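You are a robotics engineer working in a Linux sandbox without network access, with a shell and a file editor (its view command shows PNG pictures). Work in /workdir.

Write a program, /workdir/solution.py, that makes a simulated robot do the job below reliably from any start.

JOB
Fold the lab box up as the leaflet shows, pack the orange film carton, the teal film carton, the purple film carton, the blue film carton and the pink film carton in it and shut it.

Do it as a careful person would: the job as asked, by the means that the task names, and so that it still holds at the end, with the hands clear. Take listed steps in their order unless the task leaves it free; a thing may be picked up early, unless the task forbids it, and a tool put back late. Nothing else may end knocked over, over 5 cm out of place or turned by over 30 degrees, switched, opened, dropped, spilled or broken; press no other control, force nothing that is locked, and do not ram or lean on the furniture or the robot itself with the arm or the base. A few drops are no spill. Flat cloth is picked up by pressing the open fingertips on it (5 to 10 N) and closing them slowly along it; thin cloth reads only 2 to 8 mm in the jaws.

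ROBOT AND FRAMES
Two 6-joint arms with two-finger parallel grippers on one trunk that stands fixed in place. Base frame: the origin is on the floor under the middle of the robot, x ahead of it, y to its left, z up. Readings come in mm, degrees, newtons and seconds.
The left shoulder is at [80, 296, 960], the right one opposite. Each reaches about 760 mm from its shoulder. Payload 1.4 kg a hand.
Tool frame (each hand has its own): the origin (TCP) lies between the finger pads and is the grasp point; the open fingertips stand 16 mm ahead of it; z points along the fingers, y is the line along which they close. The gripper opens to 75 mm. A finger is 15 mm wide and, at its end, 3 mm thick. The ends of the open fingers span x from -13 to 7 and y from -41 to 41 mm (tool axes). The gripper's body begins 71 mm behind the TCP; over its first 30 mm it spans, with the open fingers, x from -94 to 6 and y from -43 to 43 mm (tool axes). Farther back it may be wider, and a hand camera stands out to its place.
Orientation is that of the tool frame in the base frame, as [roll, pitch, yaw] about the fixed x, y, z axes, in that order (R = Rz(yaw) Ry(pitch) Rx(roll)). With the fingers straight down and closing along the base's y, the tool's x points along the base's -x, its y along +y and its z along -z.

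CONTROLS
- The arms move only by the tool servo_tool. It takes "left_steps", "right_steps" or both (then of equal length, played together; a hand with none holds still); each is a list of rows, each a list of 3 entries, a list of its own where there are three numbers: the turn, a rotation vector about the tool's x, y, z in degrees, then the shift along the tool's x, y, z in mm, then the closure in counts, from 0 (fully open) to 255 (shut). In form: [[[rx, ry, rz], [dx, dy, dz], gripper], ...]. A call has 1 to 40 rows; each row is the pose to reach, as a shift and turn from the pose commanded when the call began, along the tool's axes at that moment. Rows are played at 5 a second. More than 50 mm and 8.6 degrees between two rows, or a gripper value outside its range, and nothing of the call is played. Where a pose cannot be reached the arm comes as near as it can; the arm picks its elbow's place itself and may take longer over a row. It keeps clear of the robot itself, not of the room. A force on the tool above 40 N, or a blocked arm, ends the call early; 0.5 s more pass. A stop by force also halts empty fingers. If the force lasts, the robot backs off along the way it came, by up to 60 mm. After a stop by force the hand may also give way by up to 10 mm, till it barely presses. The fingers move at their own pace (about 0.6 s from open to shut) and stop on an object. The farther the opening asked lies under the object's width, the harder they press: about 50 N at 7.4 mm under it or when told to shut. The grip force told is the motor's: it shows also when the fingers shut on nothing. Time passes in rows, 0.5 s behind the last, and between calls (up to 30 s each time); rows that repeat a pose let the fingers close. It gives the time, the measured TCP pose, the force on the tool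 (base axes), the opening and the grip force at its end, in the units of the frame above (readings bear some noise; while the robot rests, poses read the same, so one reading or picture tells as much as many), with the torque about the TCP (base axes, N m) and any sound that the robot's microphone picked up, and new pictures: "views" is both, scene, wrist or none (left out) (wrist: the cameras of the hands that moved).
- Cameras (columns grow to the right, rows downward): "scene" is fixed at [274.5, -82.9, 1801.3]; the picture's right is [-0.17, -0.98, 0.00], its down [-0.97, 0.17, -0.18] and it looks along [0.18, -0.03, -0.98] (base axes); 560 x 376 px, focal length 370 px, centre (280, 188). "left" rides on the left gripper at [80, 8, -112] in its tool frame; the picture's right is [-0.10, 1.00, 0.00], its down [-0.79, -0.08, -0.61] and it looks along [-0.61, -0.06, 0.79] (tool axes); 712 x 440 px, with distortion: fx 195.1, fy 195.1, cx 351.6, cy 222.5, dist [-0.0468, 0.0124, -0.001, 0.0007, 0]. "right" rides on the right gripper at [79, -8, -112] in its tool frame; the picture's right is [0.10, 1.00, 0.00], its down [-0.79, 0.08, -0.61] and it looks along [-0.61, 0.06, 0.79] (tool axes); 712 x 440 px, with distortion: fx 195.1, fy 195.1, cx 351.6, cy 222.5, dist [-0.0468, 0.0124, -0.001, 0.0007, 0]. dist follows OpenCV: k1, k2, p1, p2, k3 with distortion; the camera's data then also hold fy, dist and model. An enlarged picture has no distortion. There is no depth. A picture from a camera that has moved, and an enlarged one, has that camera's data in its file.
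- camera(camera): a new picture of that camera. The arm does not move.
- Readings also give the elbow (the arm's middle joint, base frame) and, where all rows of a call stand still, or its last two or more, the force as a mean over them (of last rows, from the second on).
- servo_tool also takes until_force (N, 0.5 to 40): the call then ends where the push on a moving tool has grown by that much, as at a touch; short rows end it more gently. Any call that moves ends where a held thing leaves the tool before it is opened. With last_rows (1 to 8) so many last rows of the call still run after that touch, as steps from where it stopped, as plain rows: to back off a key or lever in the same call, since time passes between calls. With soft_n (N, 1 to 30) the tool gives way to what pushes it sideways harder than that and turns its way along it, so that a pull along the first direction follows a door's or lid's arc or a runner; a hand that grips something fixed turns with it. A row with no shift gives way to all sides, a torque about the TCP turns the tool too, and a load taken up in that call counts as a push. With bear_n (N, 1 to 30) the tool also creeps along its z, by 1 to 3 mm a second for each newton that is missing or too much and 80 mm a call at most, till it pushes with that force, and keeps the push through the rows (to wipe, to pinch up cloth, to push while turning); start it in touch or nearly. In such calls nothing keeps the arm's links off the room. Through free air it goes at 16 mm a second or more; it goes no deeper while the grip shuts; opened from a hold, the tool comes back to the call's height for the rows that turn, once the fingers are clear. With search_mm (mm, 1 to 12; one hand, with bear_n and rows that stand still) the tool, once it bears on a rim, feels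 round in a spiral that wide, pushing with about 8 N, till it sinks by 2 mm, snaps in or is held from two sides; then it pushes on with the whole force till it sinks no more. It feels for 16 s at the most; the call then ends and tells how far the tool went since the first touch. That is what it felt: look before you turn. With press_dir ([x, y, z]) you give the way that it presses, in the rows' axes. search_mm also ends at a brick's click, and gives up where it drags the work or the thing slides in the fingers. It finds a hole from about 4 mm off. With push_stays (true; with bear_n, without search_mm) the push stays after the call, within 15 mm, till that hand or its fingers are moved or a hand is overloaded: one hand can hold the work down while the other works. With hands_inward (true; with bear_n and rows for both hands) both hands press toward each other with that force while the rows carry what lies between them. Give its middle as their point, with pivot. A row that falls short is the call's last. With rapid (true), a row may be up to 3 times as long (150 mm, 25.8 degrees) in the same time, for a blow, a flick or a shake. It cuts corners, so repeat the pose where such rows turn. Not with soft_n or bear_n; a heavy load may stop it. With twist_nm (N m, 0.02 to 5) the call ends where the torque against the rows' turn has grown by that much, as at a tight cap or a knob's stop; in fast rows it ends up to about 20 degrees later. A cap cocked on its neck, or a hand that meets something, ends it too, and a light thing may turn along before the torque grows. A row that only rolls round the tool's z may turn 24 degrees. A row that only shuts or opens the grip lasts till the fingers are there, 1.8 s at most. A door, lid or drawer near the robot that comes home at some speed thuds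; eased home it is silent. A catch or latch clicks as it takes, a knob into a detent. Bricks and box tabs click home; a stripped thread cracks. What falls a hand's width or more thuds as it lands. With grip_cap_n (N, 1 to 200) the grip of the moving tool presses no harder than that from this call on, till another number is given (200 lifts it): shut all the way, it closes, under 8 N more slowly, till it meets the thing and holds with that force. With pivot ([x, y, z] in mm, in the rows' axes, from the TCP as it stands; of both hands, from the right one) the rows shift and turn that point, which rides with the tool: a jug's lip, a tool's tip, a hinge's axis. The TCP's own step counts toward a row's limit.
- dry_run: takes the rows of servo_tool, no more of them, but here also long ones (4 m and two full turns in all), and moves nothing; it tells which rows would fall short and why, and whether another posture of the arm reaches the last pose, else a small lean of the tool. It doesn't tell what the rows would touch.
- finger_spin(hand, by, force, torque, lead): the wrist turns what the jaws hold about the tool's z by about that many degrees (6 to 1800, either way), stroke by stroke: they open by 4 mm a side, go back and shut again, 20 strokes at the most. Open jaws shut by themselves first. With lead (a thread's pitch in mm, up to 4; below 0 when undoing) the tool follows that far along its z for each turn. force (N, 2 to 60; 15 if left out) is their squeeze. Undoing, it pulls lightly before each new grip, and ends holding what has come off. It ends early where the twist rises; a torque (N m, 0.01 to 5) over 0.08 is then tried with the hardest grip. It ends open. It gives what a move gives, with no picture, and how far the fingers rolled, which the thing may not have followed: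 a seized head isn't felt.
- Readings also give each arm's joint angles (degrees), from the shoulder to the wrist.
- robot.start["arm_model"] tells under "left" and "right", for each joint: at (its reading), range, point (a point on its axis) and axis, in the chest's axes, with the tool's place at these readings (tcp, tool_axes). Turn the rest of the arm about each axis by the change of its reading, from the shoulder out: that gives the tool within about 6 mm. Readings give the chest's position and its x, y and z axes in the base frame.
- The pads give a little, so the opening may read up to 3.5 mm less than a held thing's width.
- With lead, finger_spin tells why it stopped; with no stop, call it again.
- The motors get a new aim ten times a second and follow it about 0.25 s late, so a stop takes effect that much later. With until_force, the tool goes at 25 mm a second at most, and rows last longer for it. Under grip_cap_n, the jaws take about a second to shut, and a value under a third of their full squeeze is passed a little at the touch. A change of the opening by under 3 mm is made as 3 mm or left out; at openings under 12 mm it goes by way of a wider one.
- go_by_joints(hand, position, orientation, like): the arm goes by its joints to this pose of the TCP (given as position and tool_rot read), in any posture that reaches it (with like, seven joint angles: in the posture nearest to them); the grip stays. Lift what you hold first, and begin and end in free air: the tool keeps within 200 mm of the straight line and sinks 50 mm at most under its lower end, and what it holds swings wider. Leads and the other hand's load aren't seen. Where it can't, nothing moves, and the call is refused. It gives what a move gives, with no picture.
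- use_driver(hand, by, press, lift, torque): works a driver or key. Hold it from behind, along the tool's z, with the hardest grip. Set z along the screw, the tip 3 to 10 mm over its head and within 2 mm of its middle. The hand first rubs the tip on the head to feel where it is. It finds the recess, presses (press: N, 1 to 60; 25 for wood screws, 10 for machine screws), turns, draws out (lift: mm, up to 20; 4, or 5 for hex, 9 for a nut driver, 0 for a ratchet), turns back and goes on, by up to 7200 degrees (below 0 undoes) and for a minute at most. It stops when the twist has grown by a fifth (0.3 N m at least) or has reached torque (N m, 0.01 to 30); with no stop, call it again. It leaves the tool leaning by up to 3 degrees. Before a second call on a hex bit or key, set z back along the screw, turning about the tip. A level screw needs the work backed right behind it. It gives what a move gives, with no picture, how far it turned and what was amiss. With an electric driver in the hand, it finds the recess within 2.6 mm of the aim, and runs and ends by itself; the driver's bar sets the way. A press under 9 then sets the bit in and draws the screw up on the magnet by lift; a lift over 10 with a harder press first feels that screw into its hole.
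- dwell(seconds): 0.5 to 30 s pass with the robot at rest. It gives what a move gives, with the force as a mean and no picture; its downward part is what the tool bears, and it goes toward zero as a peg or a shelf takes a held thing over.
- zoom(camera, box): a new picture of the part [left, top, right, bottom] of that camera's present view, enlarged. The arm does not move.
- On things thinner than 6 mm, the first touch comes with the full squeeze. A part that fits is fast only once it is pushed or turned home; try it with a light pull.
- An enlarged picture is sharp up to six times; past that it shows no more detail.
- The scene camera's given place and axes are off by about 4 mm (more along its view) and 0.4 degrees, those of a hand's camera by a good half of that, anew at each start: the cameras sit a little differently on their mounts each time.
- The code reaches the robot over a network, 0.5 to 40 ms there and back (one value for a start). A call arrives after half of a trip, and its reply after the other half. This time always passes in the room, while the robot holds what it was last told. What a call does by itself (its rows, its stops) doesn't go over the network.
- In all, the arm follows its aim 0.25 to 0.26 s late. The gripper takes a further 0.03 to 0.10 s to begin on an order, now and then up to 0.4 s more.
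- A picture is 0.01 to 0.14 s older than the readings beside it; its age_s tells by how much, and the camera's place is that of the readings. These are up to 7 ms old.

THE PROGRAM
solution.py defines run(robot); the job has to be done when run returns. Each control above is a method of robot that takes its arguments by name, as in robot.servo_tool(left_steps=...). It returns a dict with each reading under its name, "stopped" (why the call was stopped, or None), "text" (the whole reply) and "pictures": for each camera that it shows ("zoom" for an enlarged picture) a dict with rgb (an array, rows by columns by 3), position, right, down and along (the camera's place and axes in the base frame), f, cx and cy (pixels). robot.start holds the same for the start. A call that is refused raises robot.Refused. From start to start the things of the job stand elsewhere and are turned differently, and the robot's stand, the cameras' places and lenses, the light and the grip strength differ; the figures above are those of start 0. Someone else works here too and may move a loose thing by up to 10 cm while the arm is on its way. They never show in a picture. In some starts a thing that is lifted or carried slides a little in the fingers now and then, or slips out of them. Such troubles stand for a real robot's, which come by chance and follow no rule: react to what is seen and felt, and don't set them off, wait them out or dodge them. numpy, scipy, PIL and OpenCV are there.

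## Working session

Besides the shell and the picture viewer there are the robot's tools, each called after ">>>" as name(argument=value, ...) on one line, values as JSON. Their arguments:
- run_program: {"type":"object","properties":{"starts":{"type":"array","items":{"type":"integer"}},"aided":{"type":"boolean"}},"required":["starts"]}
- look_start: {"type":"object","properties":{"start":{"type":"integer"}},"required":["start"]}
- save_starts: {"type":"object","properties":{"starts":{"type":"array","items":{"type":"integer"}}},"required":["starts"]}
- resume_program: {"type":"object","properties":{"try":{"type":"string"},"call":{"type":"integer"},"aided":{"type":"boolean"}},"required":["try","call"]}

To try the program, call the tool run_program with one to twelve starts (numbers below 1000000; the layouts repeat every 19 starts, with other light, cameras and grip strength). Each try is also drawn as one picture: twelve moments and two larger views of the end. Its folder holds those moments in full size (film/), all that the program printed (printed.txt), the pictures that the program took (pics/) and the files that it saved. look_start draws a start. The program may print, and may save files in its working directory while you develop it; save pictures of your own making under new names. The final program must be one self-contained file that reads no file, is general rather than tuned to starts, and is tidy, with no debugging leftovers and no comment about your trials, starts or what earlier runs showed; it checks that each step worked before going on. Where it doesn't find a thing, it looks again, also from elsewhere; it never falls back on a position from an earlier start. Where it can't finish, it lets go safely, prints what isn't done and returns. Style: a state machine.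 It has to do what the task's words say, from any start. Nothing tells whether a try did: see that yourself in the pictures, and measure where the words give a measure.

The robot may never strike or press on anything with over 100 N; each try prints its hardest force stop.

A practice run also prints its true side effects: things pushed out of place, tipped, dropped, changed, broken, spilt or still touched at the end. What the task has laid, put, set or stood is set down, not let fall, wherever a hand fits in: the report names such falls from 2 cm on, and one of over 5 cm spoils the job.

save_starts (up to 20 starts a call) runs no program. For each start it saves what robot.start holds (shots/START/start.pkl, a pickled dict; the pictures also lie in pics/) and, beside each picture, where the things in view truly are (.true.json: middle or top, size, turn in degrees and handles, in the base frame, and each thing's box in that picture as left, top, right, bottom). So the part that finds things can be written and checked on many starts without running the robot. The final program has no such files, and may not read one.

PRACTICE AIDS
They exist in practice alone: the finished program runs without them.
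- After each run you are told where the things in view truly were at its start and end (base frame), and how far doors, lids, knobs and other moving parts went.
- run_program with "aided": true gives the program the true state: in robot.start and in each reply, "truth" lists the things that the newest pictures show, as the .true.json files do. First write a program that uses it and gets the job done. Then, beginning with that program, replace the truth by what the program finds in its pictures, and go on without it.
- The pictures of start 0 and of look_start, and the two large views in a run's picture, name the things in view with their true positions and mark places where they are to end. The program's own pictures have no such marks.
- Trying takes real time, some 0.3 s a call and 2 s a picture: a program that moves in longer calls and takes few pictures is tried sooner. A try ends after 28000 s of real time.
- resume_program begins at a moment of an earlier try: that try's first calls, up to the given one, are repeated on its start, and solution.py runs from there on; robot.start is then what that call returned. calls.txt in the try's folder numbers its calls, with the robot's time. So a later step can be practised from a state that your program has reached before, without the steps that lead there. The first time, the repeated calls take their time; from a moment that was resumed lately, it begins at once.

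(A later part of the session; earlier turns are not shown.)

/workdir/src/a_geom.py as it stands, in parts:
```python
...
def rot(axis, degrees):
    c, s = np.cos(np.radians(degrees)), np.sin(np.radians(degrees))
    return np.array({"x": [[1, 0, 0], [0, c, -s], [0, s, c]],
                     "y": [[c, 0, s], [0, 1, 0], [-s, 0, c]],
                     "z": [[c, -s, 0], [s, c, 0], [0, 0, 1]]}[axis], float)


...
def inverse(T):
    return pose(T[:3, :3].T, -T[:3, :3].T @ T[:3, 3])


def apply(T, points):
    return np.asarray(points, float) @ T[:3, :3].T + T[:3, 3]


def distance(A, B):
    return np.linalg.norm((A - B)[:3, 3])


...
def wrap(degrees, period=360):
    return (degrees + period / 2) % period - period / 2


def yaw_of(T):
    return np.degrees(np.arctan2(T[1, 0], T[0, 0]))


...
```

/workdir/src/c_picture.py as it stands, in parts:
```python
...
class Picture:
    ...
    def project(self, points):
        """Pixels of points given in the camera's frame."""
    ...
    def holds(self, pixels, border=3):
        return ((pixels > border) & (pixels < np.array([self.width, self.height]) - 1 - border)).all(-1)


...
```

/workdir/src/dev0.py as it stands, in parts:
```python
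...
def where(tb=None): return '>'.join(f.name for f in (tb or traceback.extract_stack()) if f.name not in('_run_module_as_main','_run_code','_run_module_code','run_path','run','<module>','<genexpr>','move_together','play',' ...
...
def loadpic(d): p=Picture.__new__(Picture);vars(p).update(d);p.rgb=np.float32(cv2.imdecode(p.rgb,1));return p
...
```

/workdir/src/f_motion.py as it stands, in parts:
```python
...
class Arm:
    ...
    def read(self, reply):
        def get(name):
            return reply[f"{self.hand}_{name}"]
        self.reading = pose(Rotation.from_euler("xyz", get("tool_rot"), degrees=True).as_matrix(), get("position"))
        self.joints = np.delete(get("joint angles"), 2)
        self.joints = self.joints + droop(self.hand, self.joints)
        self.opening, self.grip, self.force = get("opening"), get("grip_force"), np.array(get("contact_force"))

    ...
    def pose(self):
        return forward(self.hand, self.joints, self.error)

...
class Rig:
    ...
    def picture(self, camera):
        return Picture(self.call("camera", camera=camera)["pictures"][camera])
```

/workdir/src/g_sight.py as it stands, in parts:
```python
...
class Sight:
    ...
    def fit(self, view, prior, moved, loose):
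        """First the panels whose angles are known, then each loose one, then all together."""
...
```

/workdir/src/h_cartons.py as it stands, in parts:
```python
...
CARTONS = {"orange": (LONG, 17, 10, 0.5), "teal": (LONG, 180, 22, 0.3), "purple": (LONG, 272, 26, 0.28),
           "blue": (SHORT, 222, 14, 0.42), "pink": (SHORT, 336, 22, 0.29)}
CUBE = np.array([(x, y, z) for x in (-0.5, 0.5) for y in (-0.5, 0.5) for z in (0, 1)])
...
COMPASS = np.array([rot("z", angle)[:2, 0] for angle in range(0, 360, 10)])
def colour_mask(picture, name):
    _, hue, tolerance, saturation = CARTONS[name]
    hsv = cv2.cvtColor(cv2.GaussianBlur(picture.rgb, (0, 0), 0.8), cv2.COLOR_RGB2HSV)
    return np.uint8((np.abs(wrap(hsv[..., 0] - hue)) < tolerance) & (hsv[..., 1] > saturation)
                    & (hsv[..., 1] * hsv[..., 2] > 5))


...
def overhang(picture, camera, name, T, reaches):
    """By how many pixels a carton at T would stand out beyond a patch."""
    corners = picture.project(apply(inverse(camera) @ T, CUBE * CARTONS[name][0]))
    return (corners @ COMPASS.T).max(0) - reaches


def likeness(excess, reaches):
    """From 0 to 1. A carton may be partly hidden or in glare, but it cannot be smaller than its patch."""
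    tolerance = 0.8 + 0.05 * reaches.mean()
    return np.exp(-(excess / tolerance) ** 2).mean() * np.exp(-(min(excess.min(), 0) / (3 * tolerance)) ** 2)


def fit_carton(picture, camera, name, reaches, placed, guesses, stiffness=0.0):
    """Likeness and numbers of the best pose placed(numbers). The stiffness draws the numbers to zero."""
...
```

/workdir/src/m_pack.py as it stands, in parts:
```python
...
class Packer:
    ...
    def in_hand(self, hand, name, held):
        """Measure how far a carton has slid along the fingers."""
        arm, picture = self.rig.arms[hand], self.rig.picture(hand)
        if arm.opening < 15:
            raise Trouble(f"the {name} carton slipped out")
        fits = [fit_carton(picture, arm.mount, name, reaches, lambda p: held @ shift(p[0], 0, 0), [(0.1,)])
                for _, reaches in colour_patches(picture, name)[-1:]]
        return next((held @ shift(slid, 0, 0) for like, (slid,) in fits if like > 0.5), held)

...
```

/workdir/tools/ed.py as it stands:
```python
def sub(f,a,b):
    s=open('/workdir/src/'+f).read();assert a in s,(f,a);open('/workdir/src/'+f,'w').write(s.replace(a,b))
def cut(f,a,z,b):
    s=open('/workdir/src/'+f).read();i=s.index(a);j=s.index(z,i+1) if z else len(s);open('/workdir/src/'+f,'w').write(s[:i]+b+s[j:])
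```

```bash
cd /workdir && cat src/h_cartons.py && cat src/c_picture.py && ls runs/133_start205 | head -30 && ls runs/133_start205/pics | sed -n 1,60p | tr '\n' ' ' && cat tools/pm.py && cat tools/cf.py
```

```text
# ---------------------------------------------------------------- finding the cartons

LONG, SHORT = (75.0, 28.0, 28.0), (58.0, 37.0, 37.0)
# name: size, hue, tolerance of the hue, least saturation
CARTONS = {"orange": (LONG, 17, 10, 0.5), "teal": (LONG, 180, 22, 0.3), "purple": (LONG, 272, 26, 0.28),
           "blue": (SHORT, 222, 14, 0.42), "pink": (SHORT, 336, 22, 0.29)}
CUBE = np.array([(x, y, z) for x in (-0.5, 0.5) for y in (-0.5, 0.5) for z in (0, 1)])
TOP = np.array(list(product(np.linspace(-0.5, 0.5, 13), np.linspace(-0.5, 0.5, 6), [1])))
COMPASS = np.array([rot("z", angle)[:2, 0] for angle in range(0, 360, 10)])


def colour_mask(picture, name):
    _, hue, tolerance, saturation = CARTONS[name]
    hsv = cv2.cvtColor(cv2.GaussianBlur(picture.rgb, (0, 0), 0.8), cv2.COLOR_RGB2HSV)
    return np.uint8((np.abs(wrap(hsv[..., 0] - hue)) < tolerance) & (hsv[..., 1] > saturation)
                    & (hsv[..., 1] * hsv[..., 2] > 5))


def shows_top(picture, camera, name, T):
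    """Whether a picture has a carton's colour where its top would be at T."""
    return sample(colour_mask(picture, name),
                  picture.project(apply(inverse(camera) @ T, TOP * CARTONS[name][0]))).mean() > 0.25


def colour_patches(picture, name):
    """For the largest patches of a carton's colour: the middle, and how far each reaches all round the compass."""
    mask = cv2.morphologyEx(colour_mask(picture, name), cv2.MORPH_CLOSE, np.ones((3, 3)))
    contours = cv2.findContours(cv2.morphologyEx(mask, cv2.MORPH_OPEN, np.ones((3, 3))),
                                cv2.RETR_EXTERNAL, cv2.CHAIN_APPROX_NONE)[0]
    return [(contour[:, 0].mean(0), (contour[:, 0] @ COMPASS.T).max(0) + 0.8)
            for contour in sorted(contours, key=cv2.contourArea)[-3:] if cv2.contourArea(contour) > 50]


def overhang(picture, camera, name, T, reaches):
    """By how many pixels a carton at T would stand out beyond a patch."""
    corners = picture.project(apply(inverse(camera) @ T, CUBE * CARTONS[name][0]))
    return (corners @ COMPASS.T).max(0) - reaches


def likeness(excess, reaches):
    """From 0 to 1. A carton may be partly hidden or in glare, but it cannot be smaller than its patch."""
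    tolerance = 0.8 + 0.05 * reaches.mean()
    return np.exp(-(excess / tolerance) ** 2).mean() * np.exp(-(min(excess.min(), 0) / (3 * tolerance)) ** 2)


def fit_carton(picture, camera, name, reaches, placed, guesses, stiffness=0.0):
    """Likeness and numbers of the best pose placed(numbers). The stiffness draws the numbers to zero."""
    def misfit(numbers):
        excess = overhang(picture, camera, name, placed(numbers), reaches)
        return np.r_[np.where(excess < 0, excess, np.sqrt(np.log1p(excess ** 2))), numbers * stiffness]

    numbers = min((least_squares(misfit, guess, max_nfev=25, ftol=1e-3) for guess in guesses),
                  key=lambda fit: fit.cost).x
    return likeness(overhang(picture, camera, name, placed(numbers), reaches), reaches), numbers


def sightings(picture, camera, name):
    """Likeness and pose for each patch, taken as that carton on the table. The camera's height may be a little off."""
    found = []
    for middle, reaches in colour_patches(picture, name):
        ray = camera[:3, :3] @ picture.rays(middle)[0]
        way = (TABLE + CARTONS[name][0][2] / 2 - camera[2, 3]) / min(ray[2], -0.01)
        x, y, _ = camera[:3, 3] + way * ray
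        if way < 650:
            like, numbers = fit_carton(picture, camera, name, reaches, lambda p: shift(0, 0, p[3]) @ on_table(*p[:3]),
                                       [(x, y, yaw, 0.1) for yaw in range(-80, 90, 30)], (0, 0, 0, 0.3))
            found.append((like, on_table(*numbers[:3])))
    return found


def find_carton(views, name):
    """The pose on which several (picture, camera) agree best, or None."""
    found = [sighting for picture, camera in views for sighting in sightings(picture, camera, name)]
    support = [like + sum(other ** 2 for other, U in found if distance(T, U) < 12) for like, T in found]
    return found[np.argmax(support)][1] if max(support, default=0) > 0.9 else None


# ---------------------------------------------------------------- pictures

class Picture:
    """A picture with its lens. `place` is the camera's pose as the robot reports it."""

    def __init__(self, data):
        self.rgb = np.asarray(data["rgb"], np.float32)
        self.height, self.width = self.rgb.shape[:2]
        self.focal = np.array([data["f"], data.get("fy") or data["f"]], float)
        self.centre = np.array([data["cx"], data["cy"]], float) - 0.5
        self.lens = np.zeros(5) if data.get("dist") is None else np.array(data["dist"], float)
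        axes = np.column_stack([data["right"], data["down"], data["along"]])
        self.place = pose(Rotation.from_matrix(axes).as_matrix(), data["position"])

    def project(self, points):
        """Pixels of points given in the camera's frame."""
        depth = np.maximum(points[..., 2], 1.0)
        x, y = points[..., 0] / depth, points[..., 1] / depth
        k1, k2, p1, p2, k3 = self.lens
        r = np.minimum(x * x + y * y, 9)
        gain = 1 + r * (k1 + r * (k2 + r * k3))
        bent = np.stack([x * gain + 2 * p1 * x * y + p2 * (r + 2 * x * x),
                         y * gain + p1 * (r + 2 * y * y) + 2 * p2 * x * y], -1)
        return np.clip(bent * self.focal + self.centre, -9999, 9999)

    def rays(self, pixels):
        matrix = np.array([[self.focal[0], 0, self.centre[0]], [0, self.focal[1], self.centre[1]], [0, 0, 1]])
        flat = cv2.undistortPoints(np.asarray(pixels, float).reshape(-1, 1, 2), matrix, self.lens)[:, 0]
        return unit(np.column_stack([flat, np.ones(len(flat))]))

    def holds(self, pixels, border=3):
        return ((pixels > border) & (pixels < np.array([self.width, self.height]) - 1 - border)).all(-1)


def sample(image, pixels):
    flat = np.asarray(pixels, np.float32).reshape(-1, 2)
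    padded = np.resize(flat, (-(-len(flat) // 256), 256, 2))
    values = cv2.remap(image, padded, None, cv2.INTER_LINEAR, borderMode=cv2.BORDER_REPLICATE)
    return values.reshape(-1, *image.shape[2:])[:len(flat)].reshape(*np.shape(pixels)[:-1], *image.shape[2:])
calls.txt
cam_112.pkl
cam_115.pkl
cam_137.pkl
cam_140.pkl
cam_143.pkl
cam_146.pkl
cam_151.pkl
cam_154.pkl
cam_157.pkl
cam_162.pkl
cam_165.pkl
cam_168.pkl
cam_171.pkl
cam_176.pkl
cam_179.pkl
cam_182.pkl
cam_187.pkl
cam_190.pkl
cam_193.pkl
cam_196.pkl
cam_201.pkl
cam_204.pkl
cam_207.pkl
cam_212.pkl
cam_215.pkl
cam_218.pkl
cam_221.pkl
cam_226.pkl
cam_229.pkl
000_left.json 000_left.png 000_right.json 000_right.png 000_scene.json 000_scene.png 006_left.json 006_left.png 009_zoom.json 009_zoom.png 013_zoom.json 013_zoom.png 016_zoom.json 016_zoom.png 020_left.json 020_left.png 024_left.json 024_left.png 027_left.json 027_left.png 031_left.json 031_left.png 034_left.json 034_left.png 038_left.json 038_left.png 044_right.json 044_right.png 047_zoom.json 047_zoom.png 051_zoom.json 051_zoom.png 054_zoom.json 054_zoom.png 058_right.json 058_right.png 062_right.json 062_right.png 065_right.json 065_right.png 069_right.json 069_right.png 072_right.json 072_right.png 076_right.json 076_right.png 082_left.json 082_left.png 092_left.json 092_left.png 096_left.json 096_left.png 105_left.json 105_left.png 109_left.json 109_left.png 116_left.json 116_left.png 120_left.json 120_left.png import sys,cv2,glob,numpy as np
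# pm.py run a b [cols] : montage of program pictures a..b (python slice)
fs=sorted(glob.glob('/workdir/runs/%s/pics/*.png'%sys.argv[1].replace('_','_start')),key=lambda f:int(f.split('/')[-1].split('_')[0]))[int(sys.argv[2]):int(sys.argv[3]) or None]
c=int(sys.argv[4]) if len(sys.argv)>4 else 3;ims=[]
for f in fs:
    im=cv2.imread(f).astype(float);im=np.uint8(np.clip(255*(im/np.percentile(im,98))**.7,0,255))[40:400,130:580].copy();cv2.putText(im,f.split('/')[-1][:-4],(5,20),0,.6,(0,255,255),2);ims.append(im)
while len(ims)%c: ims.append(ims[0]*0)
cv2.imwrite('/workdir/view/m.png',np.vstack([np.hstack(ims[i:i+c]) for i in range(0,len(ims),c)]))
exec(open('/workdir/tools/env.py').read())
# cf.py cleanrun devrun@call 'loose dict' pics... : fit pictures of a clean run with the arm errors of a dev run
import json,types
R=types.SimpleNamespace(start={},Refused=Exception)
r,c=sys.argv[2].replace('_','_start').split('@');ims=[]
for n in sys.argv[4:]:
    restore('runs/%s/st_%s.pkl'%(r,c),R)
    f=glob.glob('runs/%s/pics/%s_*.png'%(sys.argv[1].replace('_','_start'),n))[0];h=f.split('_')[-1][:-4];d=json.load(open(f[:-3]+'json'));d['rgb']=cv2.imread(f)[...,::-1]
    p=Picture(d);st=pickle.load(open('shots/0/start.pkl','rb'));a=JOB.rig.arms[h]
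    l=sorted(glob.glob('runs/%s/look_*.pkl'%r),key=lambda f:int(f.split('_')[-1][:-4]));m=next(x['mount'] for x in (pickle.load(open(k,'rb')) for k in l) if x['hand']==h)
    q=joints_for(h,p.place@inverse(m))[0];a.joints=q+droop(h,q);a.opening=0;JOB.rig.picture=lambda h:p
    loose=eval(sys.argv[3]);s=JOB.sight;s.look(h,loose,10);v,state=s.last
    print(n,h,'%.2f %d'%v.agreement(state),state[PLACE].round(),{k:round(state[ANGLE[k]]) for k in loose});ims.append(overlay(v,state,1.5)[30:450,195:800,::-1])
cv2.imwrite('view/m.png',np.hstack(ims[:3]))
```

```bash
cd /workdir && ls runs/133_start205/pics | grep -E '^(13|14|15|16)[0-9]_.*png' | tr '\n' ' '; ls runs/133_start211/pics | grep -E '^(88|89|90)[0-9]_.*png' | tr '\n' ' '; python3 - <<'E'
import cv2,numpy as np,glob
a=glob.glob('runs/133_start205/pics/137_*.png')[0]
b=sorted(glob.glob('runs/133_start211/pics/88[0-9]_left.png'))[0]
print(a,b)
cv2.imwrite('view/m.png',np.hstack([cv2.imread(a),cv2.imread(b)]))
E
```

```text
134_right.png 137_right.png 145_right.png 148_right.png 157_right.png 163_left.png 166_left.png 169_left.png 888_right.png 893_left.png 903_right.png 909_left.png Traceback (most recent call last):
  File "<stdin>", line 3, in <module>
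IndexError: list index out of range
```

View /workdir/view/m.png

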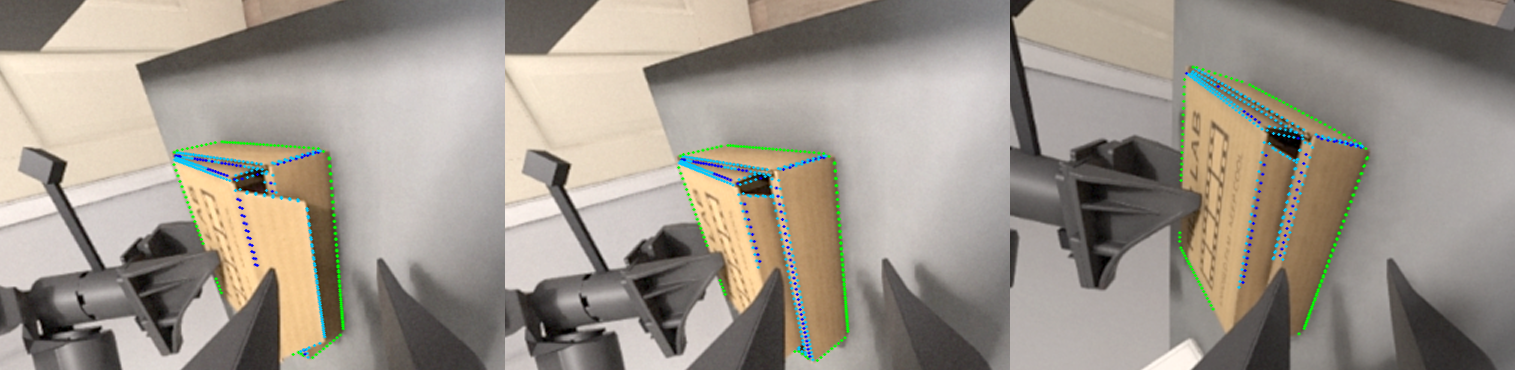

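```bash
cd /workdir && cat tools/cam.py; cat tools/env.py; ls runs/133_start211 | grep -E 'cam_(88|89|90)'
```

```text
exec(open('/workdir/tools/env.py').read())
# cam.py run:call:name ...
ims=[]
for a in sys.argv[1:]:
    r,c,n=a.split(':');d=pickle.load(open('runs/%s/cam_%s.pkl'%(r.replace('_','_start'),c),'rb'));p=loadpic(d['p']);cam=d['camera']
    t=d['things'][n+' film carton'];true=pose(rot('z',t['yaw']),t['centre'][:2]+[t['foot_top_z'][0]])
    ss=sightings(p,cam,n);print(a,'true',brief(true,180),[('%.2f'%l,brief(T,180)) for l,T in ss],'tool',d['tool'][:3,3].round(),d['opening'])
    k=2.5;im=cv2.resize(np.clip(255*(p.rgb/np.percentile(p.rgb,98))**.7,0,255).astype(np.uint8),None,fx=k,fy=k,interpolation=cv2.INTER_CUBIC)
    for T,col in [(true,(255,0,0))]+[(T,(0,255,0)) for l,T in ss]:
        for u in p.project(apply(inverse(cam)@T,CUBE*CARTONS[n][0])): cv2.circle(im,tuple(np.int32(u*k+k/2)),2,col,-1)
    u=p.project(apply(inverse(cam)@true,(0,0,15)))*k;x,y=int(np.clip(u[0],200,712*k-200)),int(np.clip(u[1],180,440*k-180))
    ims.append(im[y-180:y+180,x-200:x+200,::-1])
while len(ims)%3: ims.append(ims[0]*0)
cv2.imwrite('view/m.png',np.vstack([np.hstack(ims[i:i+3]) for i in range(0,len(ims),3)]))
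import os,glob;os.chdir('/tmp')
for f in sorted(glob.glob('/workdir/src/[a-z]_*.py'))+['/workdir/src/dev0.py','/workdir/src/dev1.py']: exec(open(f).read())
os.chdir('/workdir')
cam_882.pkl
cam_885.pkl
cam_888.pkl
cam_891.pkl
cam_896.pkl
cam_899.pkl
cam_902.pkl
cam_907.pkl
```

```bash
cd /workdir && python3 tools/cam.py 133_205:137:orange 133_205:162:orange 133_205:151:orange 133_211:882:orange 133_211:907:orange 133_211:885:orange
```

```text
133_205:137:orange true [490 275 740  83] [('0.33', array([493, 281, 740,  88]))] tool [494. 259. 827.] 51.7
133_205:162:orange true [490 275 740  83] [('0.21', array([493, 284, 740,  90]))] tool [489. 262. 826.] 51.7
133_205:151:orange true [490 275 740  83] [('0.76', array([492, 271, 740,  84]))] tool [ 336.  -99. 1017.] 75.1
133_211:882:orange true [450 284 740 -90] [('0.16', array([459, 296, 740, -84]))] tool [447. 284. 824.] 51.5
133_211:907:orange true [450 284 740 -90] [('0.15', array([460, 293, 740, -86]))] tool [453. 281. 825.] 51.5
133_211:885:orange true [450 284 740 -90] [('0.89', array([453, 280, 740, -89]))] tool [ 337.   99. 1016.] 74.6
```

View /workdir/view/m.png

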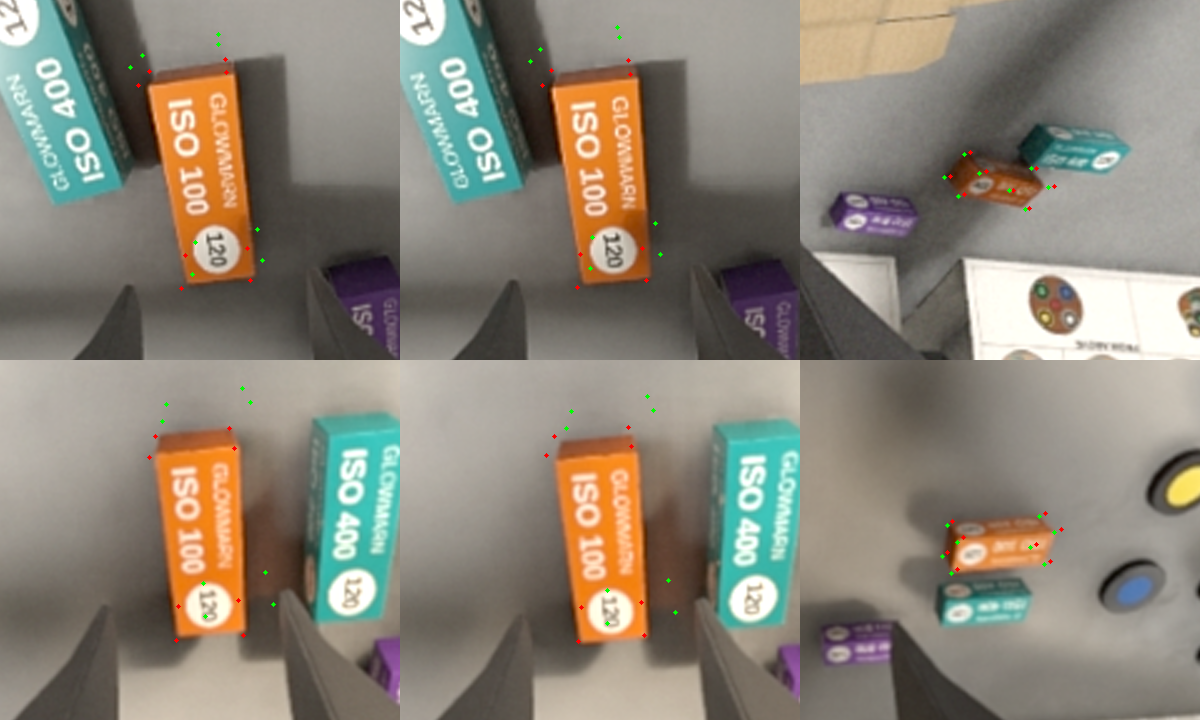

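```bash
cd /workdir && ls runs/*/cam_*.pkl | wc -l; ls -d runs/*/cam_*.pkl | cut -d/ -f2 | sort | uniq -c | awk '{printf "%s:%s ",$2,$1}'; nproc; grep -n "cam_" src/dev*.py
```

```text
1107
105_start0:4 105_start2:23 105_start4:12 107_start11:4 107_start19:130 107_start2:10 107_start4:5 107_start7:4 107_start8:38 108_start1:7 108_start19:16 108_start2:12 109_start19:1 110_start19:5 111_start11:5 111_start19:37 111_start3:12 111_start4:15 111_start7:10 111_start8:10 112_start19:11 113_start10:11 113_start11:46 113_start13:9 113_start5:9 113_start6:16 113_start9:9 114_start1:11 114_start11:29 114_start12:16 114_start14:12 114_start15:11 114_start17:12 114_start18:9 114_start19:11 117_start102:15 117_start105:12 117_start108:11 117_start111:8 133_start200:31 133_start201:16 133_start202:10 133_start203:24 133_start204:11 133_start205:186 133_start206:8 133_start207:24 133_start208:15 133_start209:11 133_start210:11 133_start211:132 2
src/dev0.py:99:        a=s.rig.arms[h];pickle.dump(dict(p=packpic(r[0]),camera=r[1],tool=a.pose,opening=a.opening,things=S.things,G=S.G,cartons=s.cartons,where=where(),state=s.sight.state),open('cam_%d.pkl'%S.n,'wb'))
```

```bash
cd /workdir && cat src/z_job.py
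```

```text
# ---------------------------------------------------------------- the job, as a state machine

BLANK_AT, TRAY_AT, LID_AT, FAR_WING_AT, PACK_AT = (346, 45), (390, 40), (364, 100), (325, 100), (345, 20)
# Where the box and the hands come lower than a carton's top while the box is folded, as x and y ranges.
WORK_AREAS = (((150, 510), (-265, 230)), ((150, 530), (-110, 130)), ((150, 565), (-80, 60)),
              ((230, 420), (230, 360)), ((150, 300), (-380, 0)))
OPEN_BOX = {"floor": 0, "back": 35, "lid": 0, "flap": 60}   # the creases that are not square while it is packed


class Job:
    """Each state does one step, checks it and names the next state. After trouble it is entered anew."""

    def __init__(self, robot):
        self.rig = Rig(robot)
        self.sight = Sight(self.rig)
        self.folder, self.packer = Folder(self.rig, self.sight), Packer(self.rig, self.sight)

    def run(self, state="survey"):
        troubles, reason = 0, "it took too many steps"
        for _ in range(90):
            try:
                state, troubles = getattr(self, state)(), 0
            except Trouble as trouble:
                troubles, reason = troubles + 1, trouble
                self.withdraw()
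            if state == "done":
                print("The box is folded, packed and shut.")
                return
            if troubles == 4:
                break
        self.withdraw()
        print(f"Not done: '{state.replace('_', ' ')}' and all that follows it, because {reason}.")

    def withdraw(self):
        """Put down what is held, let go of the box and take both hands away."""
        with suppress(Trouble):
            self.packer.unload()
        for hand in sorted(HANDS, key=lambda hand: -self.rig.arms[hand].aim.force[2]):
            arm = self.rig.arms[hand]
            for _ in range(3):
                with suppress(Trouble):
                    self.rig.move(hand, *[Aim.of(arm.pose, arm.opening + 14 * (arm.grip > 3 and arm.opening > 1))] * 4,
                                  grip_cap_n=200)
                    self.rig.rest(hand, self.packer.clear_height())
                    break

    def survey(self):
        """Find the blank and the cartons, and learn each arm's errors from views of the blank."""
        rig, sight, views = self.rig, self.sight, []
        for hand in HANDS:
            rig.jump(hand, pose(DOWN, (300, 300 * SIDE[hand], 980)))
        for hand in HANDS:
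            overview, *others = self.packer.survey_aims(hand)
            for aim in (overview, *others):
                rig.travel(hand, aim)
                if sight.look(hand, moved=0, turned_by=180):
                    views.append(sight.last)
                    break
            else:
                raise Trouble("the blank is not to be seen")
            self.measure_mount(hand)
            closer = [Aim(np.eye(4), np.multiply(place, (1, SIDE[hand], 1)), tilt(hand, *turn), WIDEST)
                      for place, turn in (
                ((390, 70, 830), (0, -75)), ((350, 170, 850), (40, 0)), ((340, 110, 860), (15, 60)),
                                          ((330, 110, 880), (0, -20, 30)))]
            for aim in closer + others:
                rig.travel(hand, aim)
                if sight.look(hand, moved=0):
                    views.append(sight.last)
            rig.rest(hand)
        views = [(view, sight.redone(view, state)) for view, state in views]
        self.packer.search([(view.picture, view.camera(state)) for view, state in views])
        self.packer.table = TableMap(views, panel_corners(sight.state),
                                     [corners_of(*item) for item in self.packer.cartons.items()])
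        return "clear_space"

    def measure_mount(self, hand):
        """Find the camera's place on the hand from its view of the fingertips over the card."""
        arm, found = self.rig.arms[hand], []
        for along in ((90, 60, 20) if hand == "left" else (-190, -150, -60)):
            x, y, _ = apply(self.sight.box, (20, along, 0))
            T = Aim(np.eye(4), (max(x - 45, 290), y, TABLE + 65), np.eye(3), WIDEST).pose
            self.rig.travel(hand, Aim.of(arm.raised(T, 0), WIDEST), 60)
            picture = Picture(self.rig.call("zoom", camera=hand, box=[275, 155, 430, 250])["pictures"]["zoom"])
            mount = mount_from_fingertips(picture, arm.mount, WIDEST)
            if mount is not None and np.linalg.norm(mount - arm.mount) < 10:
                found.append(mount)
        if found:
            arm.mount = np.median(found, axis=0)

    def spot(self, place, hand):
        """A place for the box, shifted for a hand that works close to the robot's body and is not where it reads."""
        return place[0] + 0.7 * self.sight.state[OFFSET[hand]][6], place[1]

    def blank_on_its_way(self):
        steps = np.repeat([self.sight.state], 8, axis=0)
        steps[:, PLACE] = np.linspace(self.sight.state[PLACE], (*BLANK_AT, 0), 8)
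        return footprint([np.vstack(panel_corners(state)) for state in steps])

    def clear_space(self):
        """Move the cartons that lie where the box is to be folded, and those that it would put out of reach.
        A carton for which its hand finds no room is laid in the middle, for the other hand."""
        packer, open_box = self.packer, self.sight.state.copy()
        open_box[PLACE], open_box[ANGLES] = (*PACK_AT, 0), [OPEN_BOX.get(name, 90) for name in PANELS]
        barred = footprint([list(product(*area)) for area in WORK_AREAS]) | widened(self.blank_on_its_way(), 10)
        middle = footprint([list(product((300, 450), (-80, 80)))])
        packer.search()
        in_the_way = [name for name, T in packer.cartons.items() if (footprint([corners_of(name, T)]) & barred).any()]
        awkward = [name for name, T in packer.cartons.items() if not packer.handy(name, open_box)(T)]
        aside = widened(barred, 8)
        if (any(packer.move(name, cells, open_box) for cells in (aside, ~middle) for name in in_the_way)
                or any(packer.move(name, aside, open_box) for name in awkward)
                or any(packer.drag(name) for name in awkward + in_the_way)):
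            return "clear_space"
        if in_the_way:
            packer.lost.update(in_the_way)
            raise Trouble("there is no room to fold the box")
        return "place_blank"

    def place_blank(self):
        return "fold_sides" if self.folder.slide(*BLANK_AT) else "clear_space"

    def fold_sides(self):
        """Each side in turn is slid to where the hands get at it, worked up off the table and creased."""
        folder = self.folder
        for name, place, pinned in (("far side", BLANK_AT, (-8, 50, CARD)),
                                    ("near side", self.spot(TRAY_AT, "left"), (25, 58, CARD))):
            flat = folder.angle(name) <= LIFTED
            if folder.angle(name) > 78:
                continue
            if folder.slide(*place, tolerance=7 if flat else 12):
                self.rig.rest("right")
                if flat:
                    folder.lift("left", name)
                else:
                    folder.hold("left", pinned, 36, -90, 25)
                    folder.set_crease(name, 81, 156, folder.lay_over)
            return "fold_sides"
        return "fold_ears" if folder.slide(*self.spot(TRAY_AT, "left"), tolerance=10) else "fold_sides"

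    def fold_ears(self):
        folder = self.folder
        for hand, holder, end in (("right", "left", "back"), ("left", "right", "front")):
            self.rig.rest(hand)
            folder.hold(holder, (-4, 50 * SIDE[holder], CARD), 33, -90)
            for name, top in ((f"far {end} ear", 130), (f"near {end} ear", 138)):
                folder.set_crease(name, 78, top, folder.swing_ear)
        for name in ("far side", "near side"):
            folder.set_crease(name, 82, 106, folder.nudge_side)
        return "roll_front_wall"

    def roll_front_wall(self):
        folder, loose = self.folder, {"front": (10, 96)}
        if not self.rig.arms["right"].aim.force.any():
            folder.hold("right", (-4, -50, CARD), 33, -90)
        folder.inspect("left", "front", loose if folder.angle("front") > 20 else None)
        folder.lift("left", "inner", 11)
        clicks = self.rig.clicks
        folder.roll_front()
        folder.press_tabs(clicks)
        if self.rig.clicks > clicks:
            self.sight.expect({"rim": 88, "inner": 92})
        folder.inspect("left", "front", loose)
        if folder.angle("front") < 82:
            raise Trouble("the tabs do not hold")
        self.sight.expect({"front": 90, "rim": 88, "inner": 92, "far side": 90, "near side": 90,
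                           "far front ear": 90, "near front ear": 90}, 1)
        return "square_back_ears"

    def square_back_ears(self):
        """The sides are firm now. The back wall can rise only if the ears are out of its way."""
        folder, ears = self.folder, ("far back ear", "near back ear")
        self.rig.rest("left")
        self.rig.rest("right")
        folder.hold("left", (0, 68, 49), 45, 0, 18)
        folder.inspect("right", "tray", {name: about(folder.angle(name), 20, 20) for name in ears})
        for name, top in zip(ears, (133, 142)):
            folder.set_crease(name, 86, top, folder.swing_ear)
        return "crease_lid"

    def crease_lid(self):
        """Crease the flap and the wings while the lid still lies on the table."""
        folder = self.folder
        for place, panels in ((LID_AT, [("flap", 58, 112), ("near wing", 86, 149)]),
                              (FAR_WING_AT, [("far wing", 86, 149)])):
            if all(folder.angle(name) > least - 6 for name, least, *_ in panels):
                continue
            folder.carry(*self.spot(place, "right"))
            self.rig.rest("left")
            folder.inspect("right", "flap")
            for name, *_ in panels:
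                folder.lift("right", name)
            self.rig.rest("right")
            folder.hold("left", (0, -150, CARD), 35, -20)
            for panel in panels:
                folder.set_crease(*panel, folder.lay_over)
        return "raise_back_wall"

    def raise_back_wall(self):
        self.folder.carry(*PACK_AT)
        self.folder.inspect("right", "near wing")
        self.rig.rest("right")
        self.folder.set_crease("back", 25, 90, self.folder.bend_back_wall)
        return "pack"

    def pack(self):
        """Pack one carton, the long ones first; or else lay it, or a neighbour, where it can be packed from."""
        packer = self.packer
        packer.search()
        left = [name for name in CARTONS if name not in packer.packed]
        if not left:
            return "shut"
        due = [name for name in left if CARTONS[name][0] == CARTONS[left[0]][0]]
        near = [name for name in left
                if any(distance(packer.cartons[name], packer.cartons[other]) < 130 for other in due)]
        barred = widened(footprint(panel_corners(self.sight.state)), 30)
        if (any(packer.pack(name) for name in due) or any(packer.drag(name) for name in due)
                or any(packer.move(name, barred, self.sight.state) for name in sorted(near, key=packer.handled.count))):
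            return "pack"
        packer.lost.update(left)
        raise Trouble("a carton is out of reach")

    def shut(self):
        self.rig.rest("right", OVER_LID)
        aimed = self.folder.bring_lid_over()
        if not any(self.folder.tuck_flap(aimed) for _ in range(3)):
            raise Trouble("the flap does not go in")
        self.folder.press_lid()
        return "check_lid"

    def check_lid(self):
        folder = self.folder
        self.rig.rest("right", OVER_LID)
        self.rig.travel("left", folder.aim("left", *folder.VIEWS["left"]["flap"]))
        self.sight.expect({"flap": 55})
        lid = folder.see_lid(back=(34, 88), lid=(35, 98))
        if lid > 72:
            lid = folder.see_lid(lid=(70, 98), flap=(45, 85))
        self.rig.rest("left")
        if lid > 88.5:
            return "done"
        if lid < 72:
            return "shut"
        self.rig.travel("right", folder.on_lid(90, 90, 20, 74, off=60), OVER_LID)
        folder.press_lid()
        folder.unhook_flap()
        raise Trouble("the lid does not stay shut")


def run(robot):
    Job(robot).run()
```

```bash
cd /workdir && cp src/h_cartons.py view/h_old.py && python3 - <<'E'
exec(open('/workdir/tools/ed.py').read())
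cut('h_cartons.py','def colour_patches','def overhang','''def outlines(mask):
    """The outlines of the largest patches, the smallest first."""
    mask = cv2.morphologyEx(cv2.morphologyEx(mask, cv2.MORPH_CLOSE, np.ones((3, 3))), cv2.MORPH_OPEN, np.ones((3, 3)))
    contours = sorted(cv2.findContours(mask, cv2.RETR_EXTERNAL, cv2.CHAIN_APPROX_NONE)[0], key=cv2.contourArea)
    return [contour[:, 0] for contour in contours[-3:] if cv2.contourArea(contour) > 50]


def colour_patches(picture, name):
    """For the largest patches of a carton's colour: the middle, and how far each reaches all round the compass.
    A carton tints the shadows beside it, so this is also given without the patch's dull parts."""
    mask, patches = colour_mask(picture, name), []
    chroma = np.ptp(cv2.GaussianBlur(picture.rgb, (0, 0), 0.8), axis=2)
    for outline in outlines(mask):
        patch = cv2.fillPoly(np.zeros_like(mask), [outline], 1) & mask
        cores = [outlines(patch & (chroma > share * np.percentile(chroma[patch > 0], 90))) for share in (0.25, 0.4)]
        shapes = [(np.vstack(parts) @ COMPASS.T).max(0) + 0.8 for parts in ([outline], *cores) if parts]
        patches.append((outline.mean(0), [shape for shape, wider in zip(shapes, [np.inf] + shapes)
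                                          if np.max(wider - shape) > 1.5]))
    return patches


''')
cut('h_cartons.py','def fit_carton','def sightings','''def fit_carton(picture, camera, name, shapes, placed, guesses, stiffness=0.0):
    """Likeness and numbers of the best pose placed(numbers). The stiffness draws the numbers to zero."""
    def fit_to(reaches):
        def misfit(numbers):
            excess = overhang(picture, camera, name, placed(numbers), reaches)
            return np.r_[np.where(excess < 0, excess, np.sqrt(np.log1p(excess ** 2))), numbers * stiffness]

        best = min((least_squares(misfit, guess, max_nfev=25, ftol=1e-3) for guess in guesses),
                   key=lambda fit: fit.cost).x
        return likeness(overhang(picture, camera, name, placed(best), reaches), reaches), best

    return max(map(fit_to, shapes), key=lambda fit: fit[0])


''')
sub('h_cartons.py','for middle, reaches in colour_patches','for middle, shapes in colour_patches')
sub('h_cartons.py','fit_carton(picture, camera, name, reaches, lambda p: shift','fit_carton(picture, camera, name, shapes, lambda p: shift')
sub('m_pack.py','name, reaches, lambda p: held','name, shapes, lambda p: held')
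sub('m_pack.py','for _, reaches in colour_patches','for _, shapes in colour_patches')
E
cat > tools/camstat.py <<'E'
exec(open('/workdir/tools/env.py').read())
import time
new=sightings
O=dict(globals());exec(open('view/h_old.py').read(),O);old=O['sightings']
res=[];part=int(sys.argv[1])
fs=sorted(glob.glob('runs/11[3-9]*/cam_*.pkl')+glob.glob('runs/1[2-9]*/cam_*.pkl'))
fs=[f for f in fs if not ('start205' in f and int(f.split('_')[-1][:-4])>200) and not ('start211' in f and int(f.split('_')[-1][:-4])>930)]
for f in fs[part::2]:
    d=pickle.load(open(f,'rb'));p=loadpic(d['p']);cam=d['camera']
    for n in CARTONS:
        t=(d['things'] or {}).get(n+' film carton')
        if not t or abs(t['foot_top_z'][0]-740)>1: continue
        true=pose(rot('z',t['yaw']),t['centre'][:2]+[740])
        if not p.holds(p.project(apply(inverse(cam)@true,CUBE*CARTONS[n][0]))).all(): continue
        dist=np.linalg.norm(true[:3,3]-cam[:3,3])
        if dist>520: continue
        row=[f,n,dist]
        for fn in (old,new):
            t0=time.time();ss=[s for s in fn(p,cam,n) if distance(s[1],true)<130]
            l,T=max(ss,key=lambda s:s[0],default=(0,None))
            row+=[l,distance(T,true) if T is not None else 999,abs(wrap(yaw_of(T)-t['yaw'],180)) if T is not None else 99,time.time()-t0]
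        res.append(row)
pickle.dump(res,open('view/camstat%d.pkl'%part,'wb'))
E
(python3 tools/camstat.py 0 & python3 tools/camstat.py 1; wait); cat > tools/camstat2.py <<'E'
import pickle,numpy as np
res=pickle.load(open('view/camstat0.pkl','rb'))+pickle.load(open('view/camstat1.pkl','rb'))
A=np.array([r[2:] for r in res]);print(len(A),'time',A[:,4].mean(),A[:,8].mean())
for lo,hi in((0,240),(240,380),(380,520)):
    B=A[(A[:,0]>=lo)&(A[:,0]<hi)]
    for k in (1,5):
        ok=B[:,k]>.4
        print(lo,hi,len(B),'ok',ok.sum(),'like',np.percentile(B[:,k],[2,10,50]).round(2),'err',np.percentile(B[ok,k+1],[50,90,99]).round(1),'yaw',np.percentile(B[ok,k+2],[50,90,99]).round(1))
for r in res:
    if r[2]<240 and (min(r[3],r[7])<.55 or abs(r[4]-r[8])>2): print(r[0][5:],r[1],np.round(r[2:],2)[[0,1,2,3,5,6,7]])
E
python3 tools/camstat2.py
```

```text
1075 time 0.02639913137568984 0.06633052670678427
0 240 422 ok 407 like [0.29 0.72 0.89] err [2.8 6.1 9.4] yaw [0.5 1.3 3.1]
0 240 422 ok 414 like [0.43 0.74 0.9 ] err [ 2.9  6.3 11.4] yaw [0.5 1.3 2.6]
240 380 231 ok 168 like [0.   0.22 0.62] err [ 5.2 12.2 44.2] yaw [ 1.   8.2 86.4]
240 380 231 ok 175 like [0.   0.22 0.63] err [ 5.5 11.8 44.2] yaw [ 1.   9.7 86.1]
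380 520 422 ok 305 like [0.   0.22 0.63] err [ 5.7 14.6 40.5] yaw [ 1.9 46.2 84.6]
380 520 422 ok 306 like [0.   0.22 0.63] err [ 5.8 14.4 40.5] yaw [ 1.8 46.4 84.6]
113_start10/cam_752.pkl teal [231.99   0.24  16.31  46.38   0.25   4.36   8.61]
113_start5/cam_740.pkl teal [2.0778e+02 8.5000e-01 2.7300e+00 3.8000e-01 8.5000e-01 6.3900e+00
 1.0000e-01]
114_start12/cam_137.pkl blue [218.53   0.38  12.71   5.71   0.38  12.71   5.71]
114_start15/cam_130.pkl pink [2.0848e+02 8.2000e-01 1.8900e+00 1.1800e+00 9.1000e-01 4.4600e+00
 1.2000e-01]
114_start18/cam_747.pkl purple [2.1418e+02 9.0000e-01 3.1400e+00 1.8000e-01 9.3000e-01 7.2800e+00
 5.7000e-01]
117_start102/cam_122.pkl pink [187.51   0.51   7.72   8.73   0.88   1.57   0.47]
117_start102/cam_69.pkl teal [238.58   0.44  14.19   2.51   0.44  14.19   2.51]
117_start102/cam_69.pkl pink [2.357e+02 2.100e-01 1.265e+01 9.220e+00 4.200e-01 2.255e+01 2.013e+01]
117_start105/cam_153.pkl orange [2.1474e+02 9.1000e-01 1.8200e+00 1.1000e-01 9.5000e-01 9.7300e+00
 1.5100e+00]
117_start108/cam_722.pkl teal [210.19   0.51   4.03   1.53   0.51   4.03   1.53]
133_start202/cam_69.pkl orange [205.67   0.85   7.83   0.53   0.88   5.65   0.81]
133_start204/cam_69.pkl orange [214.48   0.91   2.6    0.55   0.96   5.49   0.75]
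133_start204/cam_728.pkl orange [2.1545e+02 8.5000e-01 1.3500e+00 3.3000e-01 8.9000e-01 3.6500e+00
 1.5000e-01]
133_start205/cam_162.pkl orange [207.37   0.21   9.4    6.8    0.87   3.     0.3 ]
133_start207/cam_135.pkl blue [2.3423e+02 2.0000e-01 1.7770e+01 2.3680e+01 4.5000e-01 4.6400e+00
 5.6000e-01]
133_start208/cam_137.pkl orange [215.31   0.87   0.39   0.9    0.87   5.48   0.44]
133_start208/cam_774.pkl pink [230.57   0.93   0.6    0.51   0.94   2.68   0.62]
133_start209/cam_89.pkl teal [210.3    0.52   0.92   4.59   0.52   0.92   4.59]
133_start211/cam_180.pkl purple [207.61   0.32   2.97   7.07   0.32   2.97   7.07]
133_start211/cam_230.pkl purple [208.32   0.34   4.15   8.39   0.34   4.15   8.39]
133_start211/cam_258.pkl purple [228.33   0.48   6.81   1.08   0.48   6.81   1.08]
133_start211/cam_882.pkl orange [2.1243e+02 1.6000e-01 1.5140e+01 5.5200e+00 8.7000e-01 1.3400e+00
 8.5000e-01]
113_start13/cam_714.pkl teal [216.76   0.54   3.08   1.16   0.54   3.08   1.16]
114_start12/cam_866.pkl blue [210.51   0.51   3.37   1.44   0.51   3.37   1.44]
114_start12/cam_91.pkl teal [2.0564e+02 9.2000e-01 6.9200e+00 1.1000e-01 9.2000e-01 1.1510e+01
 4.0000e-02]
114_start17/cam_89.pkl purple [209.62   0.92   4.17   0.47   0.93   7.86   0.32]
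114_start18/cam_91.pkl blue [2.1529e+02 8.6000e-01 6.0600e+00 1.0900e+00 9.0000e-01 8.5000e+00
 8.0000e-02]
117_start102/cam_125.pkl purple [217.02   0.24   7.15   6.57   0.25   5.83   6.38]
117_start102/cam_125.pkl pink [207.3    0.37  11.23   0.32   0.37  11.23   0.32]
117_start105/cam_173.pkl teal [209.21   0.81   2.61   1.1    0.89   5.8    1.36]
117_start111/cam_115.pkl purple [210.86   0.52   5.64   4.18   0.52   5.64   4.18]
133_start200/cam_945.pkl purple [2.1684e+02 8.7000e-01 4.8200e+00 6.5000e-01 9.1000e-01 2.7300e+00
 1.8000e-01]
133_start202/cam_707.pkl orange [208.47   0.46   1.23   0.71   0.46   1.23   0.71]
133_start202/cam_96.pkl teal [2.0297e+02 8.7000e-01 6.7100e+00 2.8000e-01 9.0000e-01 1.0270e+01
 3.0000e-02]
133_start203/cam_126.pkl purple [231.36   0.44  13.68  75.07   0.44  13.68  75.07]
133_start205/cam_137.pkl orange [2.0753e+02 3.3000e-01 7.1000e+00 5.2900e+00 8.7000e-01 2.5200e+00
 6.0000e-02]
133_start205/cam_187.pkl orange [207.74   0.23  10.04   6.82   0.87   2.66   0.57]
133_start209/cam_822.pkl pink [209.34   0.88   2.56   1.23   0.89   6.19   0.81]
133_start211/cam_155.pkl purple [211.1    0.26   4.18  15.72   0.26   4.18  15.72]
133_start211/cam_205.pkl purple [208.61   0.36   3.45   7.27   0.36   3.45   7.27]
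133_start211/cam_255.pkl purple [208.03   0.48   7.81   0.41   0.48   7.81   0.41]
133_start211/cam_261.pkl purple [204.98   0.5    4.05   1.93   0.5    4.05   1.93]
133_start211/cam_907.pkl orange [2.1237e+02 1.5000e-01 1.3640e+01 4.1400e+00 9.1000e-01 3.1800e+00
 1.3900e+00]
```

```bash
cd /workdir && python3 tools/cam.py 133_211:155:purple 133_211:180:purple 117_102:125:purple 114_12:137:blue 133_202:707:orange 117_108:722:teal
```

```text
133_211:155:purple true [548  56 740  19] [('0.26', array([547,  60, 740,  35]))] tool [524.  44. 827.] 51.8
133_211:180:purple true [548  56 740  19] [('0.32', array([548,  53, 740,  12]))] tool [527.  47. 826.] 51.8
117_102:125:purple true [541 175 740 -90] [('0.25', array([544, 170, 740, -84]))] tool [602. 165. 823.] 55.0
114_12:137:blue true [339 400 740  46] [('0.20', array([542, 499, 740,  28])), ('0.38', array([351, 405, 740,  40]))] tool [283. 431. 825.] 39.6
133_202:707:orange true [292 418 740 -60] [('0.46', array([291, 418, 740, -61])), ('0.19', array([663, 444, 740,  17]))] tool [288. 416. 823.] 52.1
117_108:722:teal true [559 214 740  71] [('0.51', array([562, 217, 740,  69]))] tool [557. 213. 823.] 51.6
```

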